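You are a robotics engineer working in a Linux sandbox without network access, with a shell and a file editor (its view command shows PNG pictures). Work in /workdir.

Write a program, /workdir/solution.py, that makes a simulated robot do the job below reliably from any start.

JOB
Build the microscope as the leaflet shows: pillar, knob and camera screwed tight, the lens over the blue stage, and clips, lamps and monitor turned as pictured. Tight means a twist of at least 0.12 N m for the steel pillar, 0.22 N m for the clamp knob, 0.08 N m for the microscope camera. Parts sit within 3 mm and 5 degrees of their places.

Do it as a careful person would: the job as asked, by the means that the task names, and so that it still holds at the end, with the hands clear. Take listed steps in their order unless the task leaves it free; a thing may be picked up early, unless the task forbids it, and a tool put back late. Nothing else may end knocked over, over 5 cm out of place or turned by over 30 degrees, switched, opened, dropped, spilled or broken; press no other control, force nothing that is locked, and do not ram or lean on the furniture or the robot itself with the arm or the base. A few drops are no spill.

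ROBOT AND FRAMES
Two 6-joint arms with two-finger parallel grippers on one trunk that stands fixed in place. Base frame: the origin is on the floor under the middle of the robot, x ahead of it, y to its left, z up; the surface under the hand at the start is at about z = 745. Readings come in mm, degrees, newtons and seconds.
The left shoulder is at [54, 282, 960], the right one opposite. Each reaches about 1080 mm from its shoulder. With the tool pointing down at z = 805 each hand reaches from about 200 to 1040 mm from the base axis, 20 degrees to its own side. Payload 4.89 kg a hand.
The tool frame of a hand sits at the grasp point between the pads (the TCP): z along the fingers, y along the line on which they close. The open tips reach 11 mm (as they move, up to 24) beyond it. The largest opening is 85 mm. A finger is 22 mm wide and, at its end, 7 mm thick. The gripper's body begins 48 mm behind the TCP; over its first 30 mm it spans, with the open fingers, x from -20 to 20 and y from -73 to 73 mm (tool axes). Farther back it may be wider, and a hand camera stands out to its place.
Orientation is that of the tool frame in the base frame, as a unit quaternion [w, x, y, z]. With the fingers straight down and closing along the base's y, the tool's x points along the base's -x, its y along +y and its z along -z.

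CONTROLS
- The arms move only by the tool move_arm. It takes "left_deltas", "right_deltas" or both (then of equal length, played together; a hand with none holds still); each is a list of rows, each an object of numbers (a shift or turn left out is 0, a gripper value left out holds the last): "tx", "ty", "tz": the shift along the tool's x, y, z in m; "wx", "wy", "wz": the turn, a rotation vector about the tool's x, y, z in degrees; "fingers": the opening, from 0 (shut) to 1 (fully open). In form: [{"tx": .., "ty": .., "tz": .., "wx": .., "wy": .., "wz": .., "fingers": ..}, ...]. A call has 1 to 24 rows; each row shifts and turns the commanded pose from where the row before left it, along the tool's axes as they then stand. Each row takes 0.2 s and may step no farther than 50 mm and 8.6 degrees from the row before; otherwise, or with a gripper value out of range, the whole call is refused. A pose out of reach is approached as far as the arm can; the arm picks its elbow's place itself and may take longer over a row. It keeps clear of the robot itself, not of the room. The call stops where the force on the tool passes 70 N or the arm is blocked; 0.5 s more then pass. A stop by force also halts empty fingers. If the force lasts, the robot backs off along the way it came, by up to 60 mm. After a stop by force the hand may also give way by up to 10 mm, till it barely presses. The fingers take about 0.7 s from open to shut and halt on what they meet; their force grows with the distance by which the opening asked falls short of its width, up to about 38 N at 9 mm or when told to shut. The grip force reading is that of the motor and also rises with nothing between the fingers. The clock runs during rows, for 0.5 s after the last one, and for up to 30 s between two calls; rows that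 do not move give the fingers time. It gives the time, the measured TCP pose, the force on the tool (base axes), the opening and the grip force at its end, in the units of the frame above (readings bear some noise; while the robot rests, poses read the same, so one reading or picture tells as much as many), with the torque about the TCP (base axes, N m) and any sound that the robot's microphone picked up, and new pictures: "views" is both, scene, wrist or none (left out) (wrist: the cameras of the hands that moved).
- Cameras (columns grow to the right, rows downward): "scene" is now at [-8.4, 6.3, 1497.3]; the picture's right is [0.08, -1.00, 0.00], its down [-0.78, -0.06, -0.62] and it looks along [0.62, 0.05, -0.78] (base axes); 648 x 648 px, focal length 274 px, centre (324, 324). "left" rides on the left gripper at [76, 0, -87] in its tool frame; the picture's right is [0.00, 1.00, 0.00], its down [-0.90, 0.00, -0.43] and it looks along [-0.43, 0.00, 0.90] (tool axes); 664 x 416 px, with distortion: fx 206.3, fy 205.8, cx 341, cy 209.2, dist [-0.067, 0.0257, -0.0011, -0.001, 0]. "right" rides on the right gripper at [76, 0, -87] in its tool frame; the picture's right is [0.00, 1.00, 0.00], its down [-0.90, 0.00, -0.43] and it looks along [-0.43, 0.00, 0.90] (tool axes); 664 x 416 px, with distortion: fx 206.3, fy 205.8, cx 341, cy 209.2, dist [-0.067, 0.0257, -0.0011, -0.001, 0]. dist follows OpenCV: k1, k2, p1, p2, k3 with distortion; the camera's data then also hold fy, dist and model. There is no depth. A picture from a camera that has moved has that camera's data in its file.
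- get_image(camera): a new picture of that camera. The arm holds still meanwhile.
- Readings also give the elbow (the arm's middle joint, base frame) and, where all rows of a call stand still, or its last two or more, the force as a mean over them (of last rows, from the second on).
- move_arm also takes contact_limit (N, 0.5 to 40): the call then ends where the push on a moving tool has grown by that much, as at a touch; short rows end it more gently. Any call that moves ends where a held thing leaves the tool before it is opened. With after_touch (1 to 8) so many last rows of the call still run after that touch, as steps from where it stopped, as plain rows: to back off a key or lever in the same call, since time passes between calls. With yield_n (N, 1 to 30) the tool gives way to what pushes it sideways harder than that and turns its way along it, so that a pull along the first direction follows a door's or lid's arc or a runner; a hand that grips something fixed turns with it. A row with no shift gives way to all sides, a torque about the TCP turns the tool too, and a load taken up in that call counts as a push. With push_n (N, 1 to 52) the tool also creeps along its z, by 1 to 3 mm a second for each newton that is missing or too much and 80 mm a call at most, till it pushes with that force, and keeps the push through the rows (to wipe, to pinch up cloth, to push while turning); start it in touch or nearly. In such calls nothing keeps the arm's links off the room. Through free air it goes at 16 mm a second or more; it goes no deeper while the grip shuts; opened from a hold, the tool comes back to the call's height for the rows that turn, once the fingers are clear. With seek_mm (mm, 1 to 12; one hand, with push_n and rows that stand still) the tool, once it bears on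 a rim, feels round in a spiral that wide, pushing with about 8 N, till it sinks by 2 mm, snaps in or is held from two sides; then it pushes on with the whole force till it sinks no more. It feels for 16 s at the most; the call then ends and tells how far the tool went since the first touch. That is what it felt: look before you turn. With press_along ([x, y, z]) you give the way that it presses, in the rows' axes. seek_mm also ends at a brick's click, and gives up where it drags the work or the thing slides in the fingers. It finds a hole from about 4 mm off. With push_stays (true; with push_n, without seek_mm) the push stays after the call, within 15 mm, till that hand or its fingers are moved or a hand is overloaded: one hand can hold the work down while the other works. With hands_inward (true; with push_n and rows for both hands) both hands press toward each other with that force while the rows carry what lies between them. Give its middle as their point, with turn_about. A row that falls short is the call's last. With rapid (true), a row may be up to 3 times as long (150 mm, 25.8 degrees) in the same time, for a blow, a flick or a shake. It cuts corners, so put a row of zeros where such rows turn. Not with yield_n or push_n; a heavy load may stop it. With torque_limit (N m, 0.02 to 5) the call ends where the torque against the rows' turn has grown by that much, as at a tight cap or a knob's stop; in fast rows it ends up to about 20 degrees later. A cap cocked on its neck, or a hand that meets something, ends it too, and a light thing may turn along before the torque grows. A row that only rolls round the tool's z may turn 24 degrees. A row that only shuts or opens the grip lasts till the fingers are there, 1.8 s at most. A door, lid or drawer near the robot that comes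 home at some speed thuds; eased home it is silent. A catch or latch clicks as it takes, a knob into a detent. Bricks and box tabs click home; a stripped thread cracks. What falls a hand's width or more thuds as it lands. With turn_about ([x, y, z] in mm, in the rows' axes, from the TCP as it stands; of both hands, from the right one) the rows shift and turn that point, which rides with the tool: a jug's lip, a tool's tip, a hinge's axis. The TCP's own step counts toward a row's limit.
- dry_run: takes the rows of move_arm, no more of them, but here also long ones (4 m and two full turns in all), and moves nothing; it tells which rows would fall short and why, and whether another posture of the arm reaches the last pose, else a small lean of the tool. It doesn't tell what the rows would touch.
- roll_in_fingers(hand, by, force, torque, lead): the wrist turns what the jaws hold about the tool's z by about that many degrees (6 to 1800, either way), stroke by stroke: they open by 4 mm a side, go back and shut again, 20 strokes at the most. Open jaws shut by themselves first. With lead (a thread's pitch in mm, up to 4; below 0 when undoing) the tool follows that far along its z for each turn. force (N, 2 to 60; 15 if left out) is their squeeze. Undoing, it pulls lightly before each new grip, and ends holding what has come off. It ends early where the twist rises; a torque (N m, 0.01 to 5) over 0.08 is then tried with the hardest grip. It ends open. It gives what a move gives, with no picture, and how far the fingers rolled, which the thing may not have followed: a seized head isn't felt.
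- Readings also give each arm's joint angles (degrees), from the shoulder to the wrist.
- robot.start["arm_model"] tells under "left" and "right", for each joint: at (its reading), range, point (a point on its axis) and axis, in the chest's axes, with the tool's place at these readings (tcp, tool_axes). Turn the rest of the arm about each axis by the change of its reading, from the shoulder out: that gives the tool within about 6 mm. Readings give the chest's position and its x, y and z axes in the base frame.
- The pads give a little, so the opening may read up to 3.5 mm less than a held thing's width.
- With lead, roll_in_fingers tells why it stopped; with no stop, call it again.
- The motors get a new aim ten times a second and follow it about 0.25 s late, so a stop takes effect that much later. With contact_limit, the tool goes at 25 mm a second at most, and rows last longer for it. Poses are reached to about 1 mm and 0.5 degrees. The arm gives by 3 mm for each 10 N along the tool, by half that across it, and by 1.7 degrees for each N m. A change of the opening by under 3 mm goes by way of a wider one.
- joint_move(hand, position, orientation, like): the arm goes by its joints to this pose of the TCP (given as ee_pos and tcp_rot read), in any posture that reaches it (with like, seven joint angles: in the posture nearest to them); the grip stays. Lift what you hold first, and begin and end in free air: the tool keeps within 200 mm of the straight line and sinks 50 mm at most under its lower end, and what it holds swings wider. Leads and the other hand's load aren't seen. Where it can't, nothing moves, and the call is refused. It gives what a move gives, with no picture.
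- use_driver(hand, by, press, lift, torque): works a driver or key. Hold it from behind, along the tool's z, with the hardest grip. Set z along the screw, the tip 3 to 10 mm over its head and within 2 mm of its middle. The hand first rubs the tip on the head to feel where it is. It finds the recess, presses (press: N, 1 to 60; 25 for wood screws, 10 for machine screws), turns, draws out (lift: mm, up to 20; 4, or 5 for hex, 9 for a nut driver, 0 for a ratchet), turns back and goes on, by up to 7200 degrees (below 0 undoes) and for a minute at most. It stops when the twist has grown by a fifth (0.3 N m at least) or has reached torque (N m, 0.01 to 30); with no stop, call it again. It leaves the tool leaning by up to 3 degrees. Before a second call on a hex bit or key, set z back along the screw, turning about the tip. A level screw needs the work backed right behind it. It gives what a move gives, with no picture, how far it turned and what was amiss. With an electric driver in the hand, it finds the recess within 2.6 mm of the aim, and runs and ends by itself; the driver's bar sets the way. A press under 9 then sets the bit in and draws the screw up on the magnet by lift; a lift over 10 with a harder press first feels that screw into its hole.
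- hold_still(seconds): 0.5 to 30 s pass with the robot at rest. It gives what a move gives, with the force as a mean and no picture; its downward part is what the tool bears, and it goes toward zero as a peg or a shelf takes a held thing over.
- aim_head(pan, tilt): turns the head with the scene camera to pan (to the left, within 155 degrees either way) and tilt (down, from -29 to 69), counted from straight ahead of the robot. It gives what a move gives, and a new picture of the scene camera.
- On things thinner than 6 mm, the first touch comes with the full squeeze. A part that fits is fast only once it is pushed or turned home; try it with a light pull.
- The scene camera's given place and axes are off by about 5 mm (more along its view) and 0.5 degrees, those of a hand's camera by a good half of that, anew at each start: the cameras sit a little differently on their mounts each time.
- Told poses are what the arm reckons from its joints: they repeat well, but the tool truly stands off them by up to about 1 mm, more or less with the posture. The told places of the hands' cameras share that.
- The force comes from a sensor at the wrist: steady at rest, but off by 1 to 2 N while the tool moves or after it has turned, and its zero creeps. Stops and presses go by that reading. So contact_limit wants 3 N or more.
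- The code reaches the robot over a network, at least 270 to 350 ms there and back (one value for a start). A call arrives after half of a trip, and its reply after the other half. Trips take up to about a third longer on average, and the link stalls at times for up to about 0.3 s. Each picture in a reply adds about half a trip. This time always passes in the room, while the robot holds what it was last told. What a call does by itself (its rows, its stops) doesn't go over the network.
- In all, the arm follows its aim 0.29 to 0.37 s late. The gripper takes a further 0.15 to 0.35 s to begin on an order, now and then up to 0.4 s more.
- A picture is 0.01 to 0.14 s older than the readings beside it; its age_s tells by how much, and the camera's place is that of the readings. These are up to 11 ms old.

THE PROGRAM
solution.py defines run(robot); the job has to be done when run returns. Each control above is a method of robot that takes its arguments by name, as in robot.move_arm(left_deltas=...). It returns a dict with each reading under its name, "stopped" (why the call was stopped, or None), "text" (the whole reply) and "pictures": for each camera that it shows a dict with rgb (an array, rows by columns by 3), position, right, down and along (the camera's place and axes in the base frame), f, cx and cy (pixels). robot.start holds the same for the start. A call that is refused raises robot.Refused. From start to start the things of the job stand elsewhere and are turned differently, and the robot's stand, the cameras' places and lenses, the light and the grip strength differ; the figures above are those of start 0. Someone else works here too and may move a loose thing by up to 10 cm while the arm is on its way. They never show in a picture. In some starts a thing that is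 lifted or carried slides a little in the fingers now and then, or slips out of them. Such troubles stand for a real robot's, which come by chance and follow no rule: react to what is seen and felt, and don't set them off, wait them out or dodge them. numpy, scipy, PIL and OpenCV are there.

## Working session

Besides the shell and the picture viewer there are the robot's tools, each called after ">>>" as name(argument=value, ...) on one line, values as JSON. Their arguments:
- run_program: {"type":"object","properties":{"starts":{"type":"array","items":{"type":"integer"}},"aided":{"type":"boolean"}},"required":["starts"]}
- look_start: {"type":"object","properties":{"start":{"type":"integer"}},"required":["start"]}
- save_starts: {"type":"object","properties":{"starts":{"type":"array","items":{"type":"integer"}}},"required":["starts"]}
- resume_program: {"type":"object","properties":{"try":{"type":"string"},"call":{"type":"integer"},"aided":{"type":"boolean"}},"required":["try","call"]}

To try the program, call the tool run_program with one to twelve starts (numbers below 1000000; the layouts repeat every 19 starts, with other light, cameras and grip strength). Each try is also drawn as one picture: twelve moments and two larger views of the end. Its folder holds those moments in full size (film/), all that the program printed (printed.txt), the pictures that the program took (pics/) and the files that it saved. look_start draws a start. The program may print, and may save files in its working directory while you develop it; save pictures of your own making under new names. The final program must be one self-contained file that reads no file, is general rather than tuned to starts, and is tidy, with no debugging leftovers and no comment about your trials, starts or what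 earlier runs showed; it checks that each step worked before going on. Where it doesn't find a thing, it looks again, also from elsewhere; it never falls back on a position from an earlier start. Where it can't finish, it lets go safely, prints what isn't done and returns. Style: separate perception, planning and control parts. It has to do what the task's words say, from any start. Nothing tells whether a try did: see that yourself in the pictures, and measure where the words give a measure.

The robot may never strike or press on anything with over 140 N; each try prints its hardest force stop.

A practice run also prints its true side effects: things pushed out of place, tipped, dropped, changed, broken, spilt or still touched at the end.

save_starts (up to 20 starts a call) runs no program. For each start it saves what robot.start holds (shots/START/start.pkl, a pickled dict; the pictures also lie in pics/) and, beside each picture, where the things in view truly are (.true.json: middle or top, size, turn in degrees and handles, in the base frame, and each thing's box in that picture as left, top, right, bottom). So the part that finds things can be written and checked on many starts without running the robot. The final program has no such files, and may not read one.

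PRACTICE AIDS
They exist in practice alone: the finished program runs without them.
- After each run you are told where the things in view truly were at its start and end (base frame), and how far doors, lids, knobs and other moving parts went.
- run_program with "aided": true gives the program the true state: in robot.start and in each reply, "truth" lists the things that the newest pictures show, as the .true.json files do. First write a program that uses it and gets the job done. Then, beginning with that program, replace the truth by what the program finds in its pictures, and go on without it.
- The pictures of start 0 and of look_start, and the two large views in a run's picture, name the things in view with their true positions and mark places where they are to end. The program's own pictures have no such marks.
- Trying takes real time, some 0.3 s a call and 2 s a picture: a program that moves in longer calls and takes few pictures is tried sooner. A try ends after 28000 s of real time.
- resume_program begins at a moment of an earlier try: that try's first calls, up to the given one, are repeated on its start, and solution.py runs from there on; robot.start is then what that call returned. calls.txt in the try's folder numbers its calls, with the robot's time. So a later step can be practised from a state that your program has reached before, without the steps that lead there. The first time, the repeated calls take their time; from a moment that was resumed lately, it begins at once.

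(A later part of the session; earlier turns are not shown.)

```bash
cd /workdir && ls && wc -l src/*.py && cat src/a_*.py src/b_*.py
```

```text
build.py
dev
pics
runs
shots
solution.py
src
start0
tab.py
   297 src/a_geometry.py
   201 src/b_kit.py
   214 src/c_fit.py
   175 src/d_search.py
   347 src/e_world.py
    72 src/f_kinematics.py
   100 src/g_paths.py
   203 src/h_holds.py
   152 src/i_arm.py
   165 src/j_lookout.py
   313 src/k_fitter.py
   151 src/l_job.py
  2390 total
"""Builds the board microscope of the leaflet with two arms.

Parts of the file: geometry and shapes, perception, planning, control, and the job itself.
Lengths are in mm, angles in degrees, poses are 4 x 4 matrices.
"""
import heapq
import itertools
from dataclasses import dataclass, field, replace
from functools import cached_property, lru_cache

import cv2
import numpy as np
from scipy import ndimage
from scipy.spatial import cKDTree
from scipy.spatial.transform import Rotation

# ======================================================================================
# Geometry
# ======================================================================================

X, Y, Z = np.eye(3)
ORIGIN = np.zeros(3)


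def unit(v):
    v = np.asarray(v, float)
    return v / np.maximum(np.linalg.norm(v, axis=-1, keepdims=True), 1e-9)


def norm(v):
    return float(np.linalg.norm(v))


def shift(x=0.0, y=0.0, z=0.0):
    pose = np.eye(4)
    pose[:3, 3] = x, y, z
    return pose


def turn(rotvec, about=ORIGIN):
    """The turn by a rotation vector in degrees about a point."""
    pose = np.eye(4)
    pose[:3, :3] = cv2.Rodrigues(np.radians(np.asarray(rotvec, float)))[0]
    pose[:3, 3] = about - pose[:3, :3] @ about
    return pose


def frame(x, z, origin):
    """The pose with this z axis whose x axis is nearest to the given one."""
    z = unit(z)
    y = unit(np.cross(z, x))
    pose = np.eye(4)
    pose[:3] = np.column_stack([np.cross(y, z), y, z, origin])
    return pose


def inverse(pose):
    return np.linalg.inv(pose)


def carry(pose, points):
    return np.asarray(points, float) @ pose[:3, :3].T + pose[:3, 3]


def rotvec_of(pose):
    return Rotation.from_matrix(pose[:3, :3]).as_rotvec(degrees=True)


def angle_between(a, b):
    return float(np.degrees(np.arccos(np.clip(unit(a) @ unit(b), -1, 1))))


def heading(v):
    return float(np.degrees(np.arctan2(v[1], v[0])))


def wrap(angle, period=360.0):
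    return (angle + period / 2) % period - period / 2


def gap(a, b):
    """Distance and angle between two poses."""
    return norm(a[:3, 3] - b[:3, 3]), norm(rotvec_of(inverse(a) @ b))


def swing(a, b, about=ORIGIN):
    """The smallest turn that takes direction a to direction b."""
    return turn(unit(np.cross(a, b)) * angle_between(a, b), about)


def between(a, b, step, angle):
    """Evenly spaced poses after a, up to and including b."""
    length, swept = gap(a, b)
    count = max(1, int(np.ceil(max(length / step, swept / angle) - 1e-6)))
    spin = rotvec_of(inverse(a) @ b)
    return [shift(*(b[:3, 3] - a[:3, 3]) * t) @ a @ turn(spin * t) for t in np.arange(1, count + 1) / count]


# ======================================================================================
# Shapes
# ======================================================================================

def fractions(length, spacing, least=1):
    count = max(least, int(length / spacing + 0.37))
    return (np.arange(count) + 0.5) / count


def line_edge(a, b, spacing, r0=0.0, r1=0.0, facing=ORIGIN):
    """Edge samples as rows of point, tangent, radius of the rounding, and the way that a rounded corner faces."""
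    t = fractions(norm(b - a), spacing)[:, None]
    return np.vstack([np.hstack([a + t * (b - a), 0 * t + side * unit(b - a), r0 + t * (r1 - r0), 0 * t + facing])
                      for side in ((1, -1) if r0 else (1,))])


def circle_edge(pose, radius, spacing):
    a = 2 * np.pi * fractions(2 * np.pi * radius, spacing, 8)[:, None]
    u, v = pose[:3, 0], pose[:3, 1]
    points = pose[:3, 3] + radius * (u * np.cos(a) + v * np.sin(a))
    return np.hstack([points, v * np.cos(a) - u * np.sin(a), np.zeros((len(a), 4))])


@dataclass
class Rod:
    """A cylinder or cone from a to b, possibly bored. `rims` tells which of its ends show an edge."""
    a: tuple
    b: tuple
    radius: float
    colour: str = None
    end_radius: float = None
    bore: float = 0.0
    rims: str = "ab"

    def __post_init__(self):
        self.a, self.b = np.array(self.a, float), np.array(self.b, float)
        self.end_radius = self.end_radius or self.radius
        self.length = norm(self.b - self.a)
        axis = unit(self.b - self.a)
        self.pose = frame(X if abs(axis[0]) < 0.9 else Y, axis, self.a)

    def planes(self):
        axis = self.pose[:3, 2]
        a = np.arange(14)[:, None] * 2 * np.pi / 14
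        out = self.pose[:3, 0] * np.cos(a) + self.pose[:3, 1] * np.sin(a)
        sides = unit(out - axis * (self.end_radius - self.radius) / self.length)
        return np.vstack([sides, -axis, axis]), np.vstack([self.a + out * self.radius * 0.978, self.a, self.b])

    def edges(self, spacing):
        rows = [line_edge(self.a, self.b, spacing, self.radius, self.end_radius)]
        for end, height, radius in (("a", 0, self.radius), ("b", self.length, self.end_radius)):
            if end in self.rims:
                rows += [circle_edge(self.pose @ shift(z=height), r, spacing) for r in (radius, self.bore) if r]
        return np.vstack(rows)

    def skin(self, spacing):
        steps = np.linspace(0, 1, int(self.length / spacing) + 2)
        rings = [(t * self.length, self.radius + t * (self.end_radius - self.radius)) for t in steps]
        for height, radius in (rings[0], rings[-1]):
            rings += [(height, self.bore + t * (radius - self.bore)) for t in fractions(radius - self.bore, spacing)]
        return np.vstack([circle_edge(self.pose @ shift(z=h), r, spacing)[:, :3] for h, r in rings])


@dataclass
class Block:
    """A box over three ranges. `soft` rounds all of its edges, `corner` the upright ones alone."""
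    x: tuple
    y: tuple
    z: tuple
    colour: str = None
    soft: float = 0.0
    corner: float = 0.0
    pose: np.ndarray = field(default_factory=lambda: np.eye(4))

    def __post_init__(self):
        ranges = np.sort(np.array([self.x, self.y, self.z], float))
        self.half = (ranges[:, 1] - ranges[:, 0]) / 2
        self.pose = self.pose @ shift(*ranges.mean(1))

    def planes(self):
        normals = np.vstack([np.eye(3), -np.eye(3)])
        points = normals * (self.half - 0.3 * self.soft)
        if self.corner:
            signs = np.array([(i, j, 0) for i in (-1, 1) for j in (-1, 1)])
            normals = np.vstack([normals, unit(signs)])
            points = np.vstack([points, signs * (self.half - 0.33 * self.corner)])
        return normals @ self.pose[:3, :3].T, carry(self.pose, points)

    def edges(self, spacing):
        core, rows = self.half - self.soft, []
        inner = self.half - [self.corner, self.corner, self.soft] if self.corner else core
        for k, axis in enumerate(np.eye(3)):
            half, radius = (inner, self.corner) if self.corner and k == 2 else (core, self.soft)
            for signs in itertools.product((-1, 1), repeat=2):
                side = np.insert(signs, k, 0)
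                a, b = carry(self.pose, [side * half - axis * inner, side * half + axis * inner])
                rows.append(line_edge(a, b, spacing, radius, radius, self.pose[:3, :3] @ unit(side)))
        return np.vstack(rows)

    def rim(self, level):
        """Points in order round the bottom face (level -1) or the top face (level 1)."""
        bearings = np.radians([quarter + step for quarter in range(0, 450, 90) for step in (1, 30, 60, 89)])
        out = np.column_stack([np.cos(bearings), np.sin(bearings), 0 * bearings])
        corners = np.sign(out) * (self.half - self.corner) + self.corner * out + level * self.half * Z
        return carry(self.pose, np.linspace(corners[:16], corners[1:17], 24, axis=1).reshape(-1, 3))

    def skin(self, spacing):
        steps = [np.linspace(-1, 1, int(2 * h / spacing) + 2) for h in self.half]
        grid = np.stack(np.meshgrid(*steps), -1).reshape(-1, 3)
        return carry(self.pose, grid[np.abs(grid).max(1) == 1] * self.half)


def post(z0, z1, radius, colour=None, at=(0, 0), **options):
    return Rod((*at, z0), (*at, z1), radius, colour, **options)


class Shape:
    """A union of convex solids, with samples of its edges and of its skin."""

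    def __init__(self, solids, spacing=2.0):
        self.solids, self.spacing = solids, spacing
        planes = [solid.planes() for solid in solids]
        most = max(len(normals) for normals, _ in planes)
        self.normals = np.array([np.resize(n, (most, 3)) for n, _ in planes], np.float32)
        self.offsets = np.array([np.resize((n * p).sum(1), most) for n, p in planes], np.float32)
        self.edges = np.vstack([solid.edges(spacing) for solid in solids])
        self.skins = [solid.skin(2 * spacing) for solid in solids]
        self.skin = np.vstack(self.skins)
        self.core = np.vstack([(skin + skin.mean(0))[::3] / 2 for skin in self.skins])
        self.low, self.high = self.skin.min(0), self.skin.max(0)
        self.middle = (self.low + self.high) / 2
        self.reach = np.linalg.norm(self.skin - self.middle, axis=1).max()

    def half_of(self, points):
        """For each point 0 or 1: at which end of the shape's longest side it lies."""
        axis = np.argmax(self.high - self.low)
        return (points[:, axis] > self.edges[:, axis].mean()).astype(int)

    @cached_property
    def slab(self):
        return Shape(self.solids[:1], self.spacing)

    @cached_property
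    def fittings(self):
        return Shape(self.solids[1:], self.spacing)

    def heights(self, points):
        """How far each point lies outside each plane: solids by planes by points."""
        return self.normals @ np.asarray(points, np.float32).T - self.offsets[:, :, None]

    def distance(self, points):
        return self.heights(points).max(1).min(0)

    def hides(self, points, eye, margin=-0.25):
        """Whether the shape, grown by the margin, lies between each point and the eye."""
        near, far = self.heights(points) - margin, self.heights(eye[None]) - margin
        slope = near - far
        slope[np.abs(slope) < 1e-6] = 1e-6
        crossing = near / slope
        enter = np.where(slope > 0, crossing, 0).max(1)
        leave = np.where(slope < 0, crossing, 1).min(1)
        return (np.maximum(enter, 0) < np.minimum(leave, 1)).any(0)

    def outline(self, eye):
        """Points and tangents of all edges as they lie for this eye, hidden ones included."""
        points, tangents, radii, facing = np.split(self.edges, [3, 6, 7], axis=1)
        sight = eye - points
        sight -= tangents * (sight * tangents).sum(1, keepdims=True)
        lean = np.minimum(radii / np.maximum(np.linalg.norm(sight, axis=1, keepdims=True), 1e-6), 1)
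        sight = unit(sight)
        out = sight * lean + np.cross(tangents, sight) * np.sqrt(1 - lean ** 2)
        real = (radii[:, 0] == 0) | (lean[:, 0] < 0.9) & ((out * facing).sum(1) >= 0.69 * (facing ** 2).sum(1))
        return (points + radii * out)[real], tangents[real]


@dataclass(eq=False)
class Body:
    """A shape at a pose."""
    shape: Shape
    pose: np.ndarray

    @property
    def middle(self):
        return carry(self.pose, self.shape.middle)

    def skin(self):
        return carry(self.pose, self.shape.skin)

    def distance(self, points):
        return self.shape.distance(carry(inverse(self.pose), points))

    def hides(self, points, eye, margin):
        sight = unit(points - eye)
        near = np.linalg.norm(np.cross(sight, self.middle - eye), axis=1) < self.shape.reach + margin
        hidden = np.zeros(len(points), bool)
        if near.any():
            back = inverse(self.pose)
            hidden[near] = self.shape.hides(carry(back, points[near]), carry(back, eye), margin)
        return hidden


# ======================================================================================
# The gripper, the kit and the leaflet's plan
# ======================================================================================

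TABLE_HEIGHT = 745.0
FULL_OPENING = 85
PAD_HALF_WIDTH, PAD_LENGTH, PAD_THICKNESS = 11.0, 37.5, 7.0
HAND_CAMERA = np.array([76.0, 0.0, -87.0])
POINTING_DOWN = frame(-X, -Z, ORIGIN)


def tip_reach(opening):
    """How far the finger tips stand beyond the TCP; they swing forward as they close."""
    return float(np.sqrt(57.5 ** 2 - (opening / 2 - 5.7) ** 2) - 32.8)


def link(a, b, half_width, half_thickness):
    a, b = np.array([0, *a]), np.array([0, *b])
    return Block((-half_width, half_width), (-half_thickness, half_thickness), (-4, norm(b - a) + 4),
                 pose=frame(X, b - a, a))


def pad_solids(opening):
    half, tip = opening / 2, tip_reach(opening)
    return [Block((-PAD_HALF_WIDTH, PAD_HALF_WIDTH), (s * half, s * (half + PAD_THICKNESS)), (tip - PAD_LENGTH, tip))
            for s in (-1, 1)]


@lru_cache(maxsize=None)
def gripper_shape(opening):
    half, tip = opening / 2, tip_reach(opening)
    solids = pad_solids(opening) + [post(-95, -72, 39, end_radius=33), Block((-18, 18), (-20, 20), (-72, -52))]
    for s in (-1, 1):
        solids += [Block((-7.5, 7.5), (s * (half + 7), s * (half + 14)), (tip - 44, tip - 7)),
                   Block((-10, 10), (s * (half + 2), s * (half + 28)), (tip - 57, tip - 44)),
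                   link((s * 13.2, -77.3), (s * (half + 7.5), tip - 44.5), 19.5, 6),
                   link((s * (56 + 0.08 * opening), -64 - 0.27 * opening), (s * (half + 25.5), tip - 51), 13.5, 7)]
    return Shape(solids, 2.5)


WRIST = Shape([post(-142, -95, 40), Block((-54, -39), (-20, 20), (-120, -84)), Block((39, 80), (-13, 13), (-135, -100)),
               Block((-14, 14), (-14, 14), (-24, 2), pose=shift(*HAND_CAMERA) @ turn(-25.5 * Y))], 4.0)
OPEN_PADS = Shape(pad_solids(FULL_OPENING), 1.5)


@dataclass
class Grip:
    """A stretch of a part, from a to b, that the pads can pinch.

    `spots` are the places for the finger tips, in mm from a, best first. Flat faces are `across` a direction.
    """
    a: tuple
    b: tuple
    width: int
    spots: tuple
    across: tuple = None
    cost: float = 0.0

    def __post_init__(self):
        self.a, self.b = np.array(self.a, float), np.array(self.b, float)
        self.length, self.axis = norm(self.b - self.a), unit(self.b - self.a)


def waist(z0, z1, width, heights, **options):
    return Grip((0, 0, z0), (0, 0, z1), width, tuple(h - z0 for h in heights), **options)


@dataclass
class Thread:
    """`torque` is the twist to give, safely above the one asked for; `press` keeps a loose host from spinning."""
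    pitch: float
    torque: float
    press: float = 0.0


UPRIGHT, UPSIDE_DOWN = np.eye(4), turn(180 * X)
ON_SIDE, ON_OTHER_SIDE = turn(90 * X), turn(-90 * X)


@dataclass(eq=False)
class Kind:
    """A kind of thing. Its frame has z up as built, and its origin under its hub."""
    name: str
    shape: Shape
    rests: tuple = (UPRIGHT,)   # the ways it can lie on a flat surface
    period: float = 360.0       # it looks the same after this turn about z; 0 if round
    reversible: bool = False    # whether either end may be up
    grips: tuple = ()
    lean: float = 16.0          # how far from its axis the tool may point when fitting it
    entry: float = 0.0          # height above its seat at which it first meets its host
    proud: float = 0.0          # height above its seat down to which the hand can push it
    play: tuple = (0.15, 0.01)  # how far it shifts and tilts on its seat
    thread: Thread = None
    balance: tuple = None       # its centre of mass, if it is heavy enough to swing in the fingers
    stands: bool = True         # whether it can stand upright without a peg
    twins: tuple = ()           # turns after which it looks much the same
    clarity: float = 1.0        # how plainly its edges show


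def board(half_width, pegs, rails=()):
    solids = [Block((-half_width, half_width), (-132.5, 132.5), (0, 10), "wood")]
    solids += [post(10, top, 3, at=(x, y)) for x, y, top in pegs]
    solids += [Block((x - 2.5, x + 2.5), (-92.5 - half, -92.5 + half), (10, 18)) for x, half in rails]
    return Shape(solids, 4.0)


def lamp_solids():
    neck = [(0, 0, 31), (0, 0, 61), (2.5, 0, 67), (13, 0, 76)]
    return [post(0, 26, 8, "dark", bore=3.4, rims="a"), post(26, 31, 8, "dark", end_radius=4, rims="b"),
            *(Rod(a, b, 3, "steel", rims="") for a, b in zip(neck, neck[1:])),
            Rod((14.3, 0, 75.4), (18, 0, 72), 3.5, end_radius=7.8, rims=""),
            Rod((18, 0, 72), (30, 0, 61), 7.8, "dark", rims="b")]


TABLE = Kind("table", Shape([Block((-312, 312), (-625, 625), (-1, 0), "table")], 15.0), period=180)
LEAFLET = Kind("leaflet", Shape([Block((0, 300), (-210, 210), (-2, 0), "white", pose=turn(-62 * Y)),
                                 Block((0, 193), (-210, 210), (0, 3)),
                                 Block((0, 270), (-210, 210), (0, 2), pose=shift(193) @ turn(-101 * Y))], 8.0))
PEG_BOARD = Kind("peg board", board(110, [(x, y, 28) for x in (-85, 20) for y in (-22.5, 42.5)] + [(-10, 109.5, 28)],
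                                    [(-70, 18), (-40, 18), (41, 9), (59, 9)]), period=180)
PARTS_BOARD = Kind("parts board", board(120, [(-85, 97.5, 22)]), period=180)
BASE = Kind("base", Shape([
    Block((-85, 85), (-78.7, 127.2), (3, 19), "white", soft=2.7, corner=16), post(19, 21.4, 33, bore=29.5),
    post(19, 27, 20, at=(0, 100)), post(27, 39, 4, at=(0, 100)),
    *(post(19, 30.6, 2.7, at=(s * 52, 0)) for s in (-1, 1)), *(post(19, 36.6, 3.1, at=(s * 66, 52)) for s in (-1, 1))]))

PLATE = Kind("stage plate", Shape([post(0, 6, 29, "blue")]), period=0, reversible=True,
             grips=(waist(0, 6, 58, [2.0]),), lean=1, entry=2.4, proud=0.7, play=(0.3, 0.01))
CLIP = Kind("stage clip", Shape([post(0, 18, 7, "steel", bore=2.9), Block((5, 36), (-4.6, 4.6), (6.3, 7.3), "steel")],
                                1.5),
            rests=(UPRIGHT, ON_SIDE, ON_OTHER_SIDE, UPSIDE_DOWN, turn(-90 * Y)),
            grips=(waist(0, 18, 14, [5, 9, 12, 14, 16, 2]),), entry=11.6, play=(0.2, 0.5), clarity=1.1,
            twins=(turn(180 * Z, 14.5 * X), *(turn(angle * X, 9 * Z) for angle in (90, 180, 270)),
                   *(turn(angle * Z) for angle in (-50, -25, 25, 50))))
LAMP = Kind("spot lamp", Shape(lamp_solids(), 1.5), rests=(ON_SIDE, ON_OTHER_SIDE, UPRIGHT),
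            grips=(waist(0, 26, 16, [15, 18, 21, 11]), Grip((18, 0, 72), (30, 0, 61), 16, (8, 4, 12), cost=1.5),
                   waist(33, 60, 6, [46], cost=2.0)),
            lean=66, entry=17.6, play=(0.25, 1.5), stands=False,
            twins=tuple(turn(angle * Z) for angle in (-135, 135, 180)))
PILLAR = Kind("steel pillar", Shape([post(0, 130, 10, "steel", bore=4), post(130, 146, 3.7, "steel")]),
              rests=(UPRIGHT, ON_SIDE), period=0, grips=(waist(0, 130, 20, [105, 80, 65]),),
              lean=61, entry=12, proud=6, thread=Thread(1.5, 0.2), balance=(0, 0, 66), clarity=0.8)
SLEEVE = Kind("spacer sleeve", Shape([post(0, 90, 15, "dark", bore=10.5)]), rests=(UPRIGHT, ON_SIDE), period=0,
              reversible=True, grips=(waist(0, 90, 30, [78, 58, 45, 30]),), entry=146)
FOCUS_ARM = Kind("focus arm", Shape([
    post(0, 40, 20, "white", bore=10.2), post(0, 24, 25, "white", at=(0, -100), bore=18),
    Block((-12, 12), (-81, -14), (0, 24), "white"), Block((14, 87), (-8, 8), (0, 13.5), "white"),
    post(13.5, 32, 3, at=(78.5, 0)), *(Rod((s * 12, -48, 12), (s * 26, -48, 12), 11, "dark") for s in (-1, 1))]),
    rests=(UPRIGHT, turn(168 * X)), grips=(waist(0, 40, 40, [16, 26]),), entry=56, balance=(5, -40, 14))
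WASHER = Kind("brass washer", Shape([post(0, 3, 16.7, "brass", bore=4.2)], 1.5), period=0, reversible=True,
              grips=(waist(0, 3, 34, [-2.0]),), lean=1, entry=16, proud=2.3)
KNOB = Kind("clamp knob", Shape([post(0, 19, 17.5, "dark", bore=4)], 1.5), rests=(UPRIGHT, ON_SIDE), period=0,
            reversible=True, grips=(waist(0, 19, 35, [5, 10, 14]),), entry=13, proud=8, thread=Thread(1.25, 0.3))
LENS = Kind("zoom lens", Shape([post(0, 61, 17.3, "dark"), post(61, 73.5, 23, "steel"), post(73.5, 87, 15, "dark"),
                                post(87, 92, 12.2, "steel")]),
            rests=(UPRIGHT, turn(85 * X), UPSIDE_DOWN), period=0,
            grips=(waist(61, 73.5, 46, [63.5]), waist(0, 58, 35, [42, 30], cost=0.3)), entry=62, play=(0.4, 0.1),
            balance=(0, 0, 50), twins=(turn(180 * X, 46 * Z),))
CAMERA = Kind("microscope camera", Shape([Block((-22, 22), (-22, 22), (6, 46), "red", soft=3),
                                          post(0, 6, 16, "steel", bore=12.3)]),
              rests=(UPRIGHT, ON_SIDE, UPSIDE_DOWN), period=90,
              grips=tuple(waist(6, 46, 44, [22, 30], across=axis) for axis in (X, Y)),
              entry=5.5, proud=2.5, thread=Thread(0.8, 0.14, press=14),
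              twins=tuple(turn(spin, 26 * Z) for spin in (90 * X, -90 * X, 90 * Y, -90 * Y, 180 * X)))
MONITOR = Kind("small monitor", Shape([post(0, 50, 8, "dark", bore=3.3), Block((-54, 54), (-8, 8), (50, 118), "grey",
                                                                               soft=2)]),
               rests=(UPRIGHT, ON_SIDE, ON_OTHER_SIDE),
               grips=(waist(50, 118, 16, [92], across=Y), waist(0, 50, 16, [32, 24], cost=2.0)),
               lean=76, entry=18, play=(0.2, 1.0), balance=(0, 0, 80), stands=False)
SEARCH_ORDER = (MONITOR, FOCUS_ARM, CAMERA, PLATE, WASHER, LENS, SLEEVE, PILLAR, KNOB, LAMP, CLIP)
HOLDERS = {PEG_BOARD: (MONITOR, shift(-10, 109.5, 10)), PARTS_BOARD: (PILLAR, shift(-85, 97.5, 10))}
RING_GRIP = Grip((0, -100, 0), (0, -100, 24), 50, (8, 14))


@dataclass(eq=False)
class Slot:
    """A place in the microscope: a seat in the frame of a host. `slack` is the turn allowed, if the turn matters."""
    kind: Kind
    host: Kind
    seat: np.ndarray
    slack: float = None


def facing_stage(x, y):
    return shift(x, y, 19) @ turn(heading((-x, -y)) * Z)


LEAFLET_STEPS = (
    Slot(PLATE, BASE, shift(z=19)),
    *(Slot(CLIP, BASE, facing_stage(s * 52, 0), 2.5) for s in (-1, 1)),
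    *(Slot(LAMP, BASE, facing_stage(s * 66, 52), 2.5) for s in (-1, 1)),
    Slot(PILLAR, BASE, shift(0, 100, 27)),
    Slot(SLEEVE, PILLAR, shift()),
    Slot(FOCUS_ARM, PILLAR, shift(z=90), 0.9),
    Slot(WASHER, FOCUS_ARM, shift(z=40)),
    Slot(KNOB, FOCUS_ARM, shift(z=43)),
    Slot(LENS, FOCUS_ARM, shift(0, -100, -37.5)),
    Slot(CAMERA, LENS, shift(z=87.5)),
    Slot(MONITOR, FOCUS_ARM, shift(78.5, 0, 13.8), 2.5))
```

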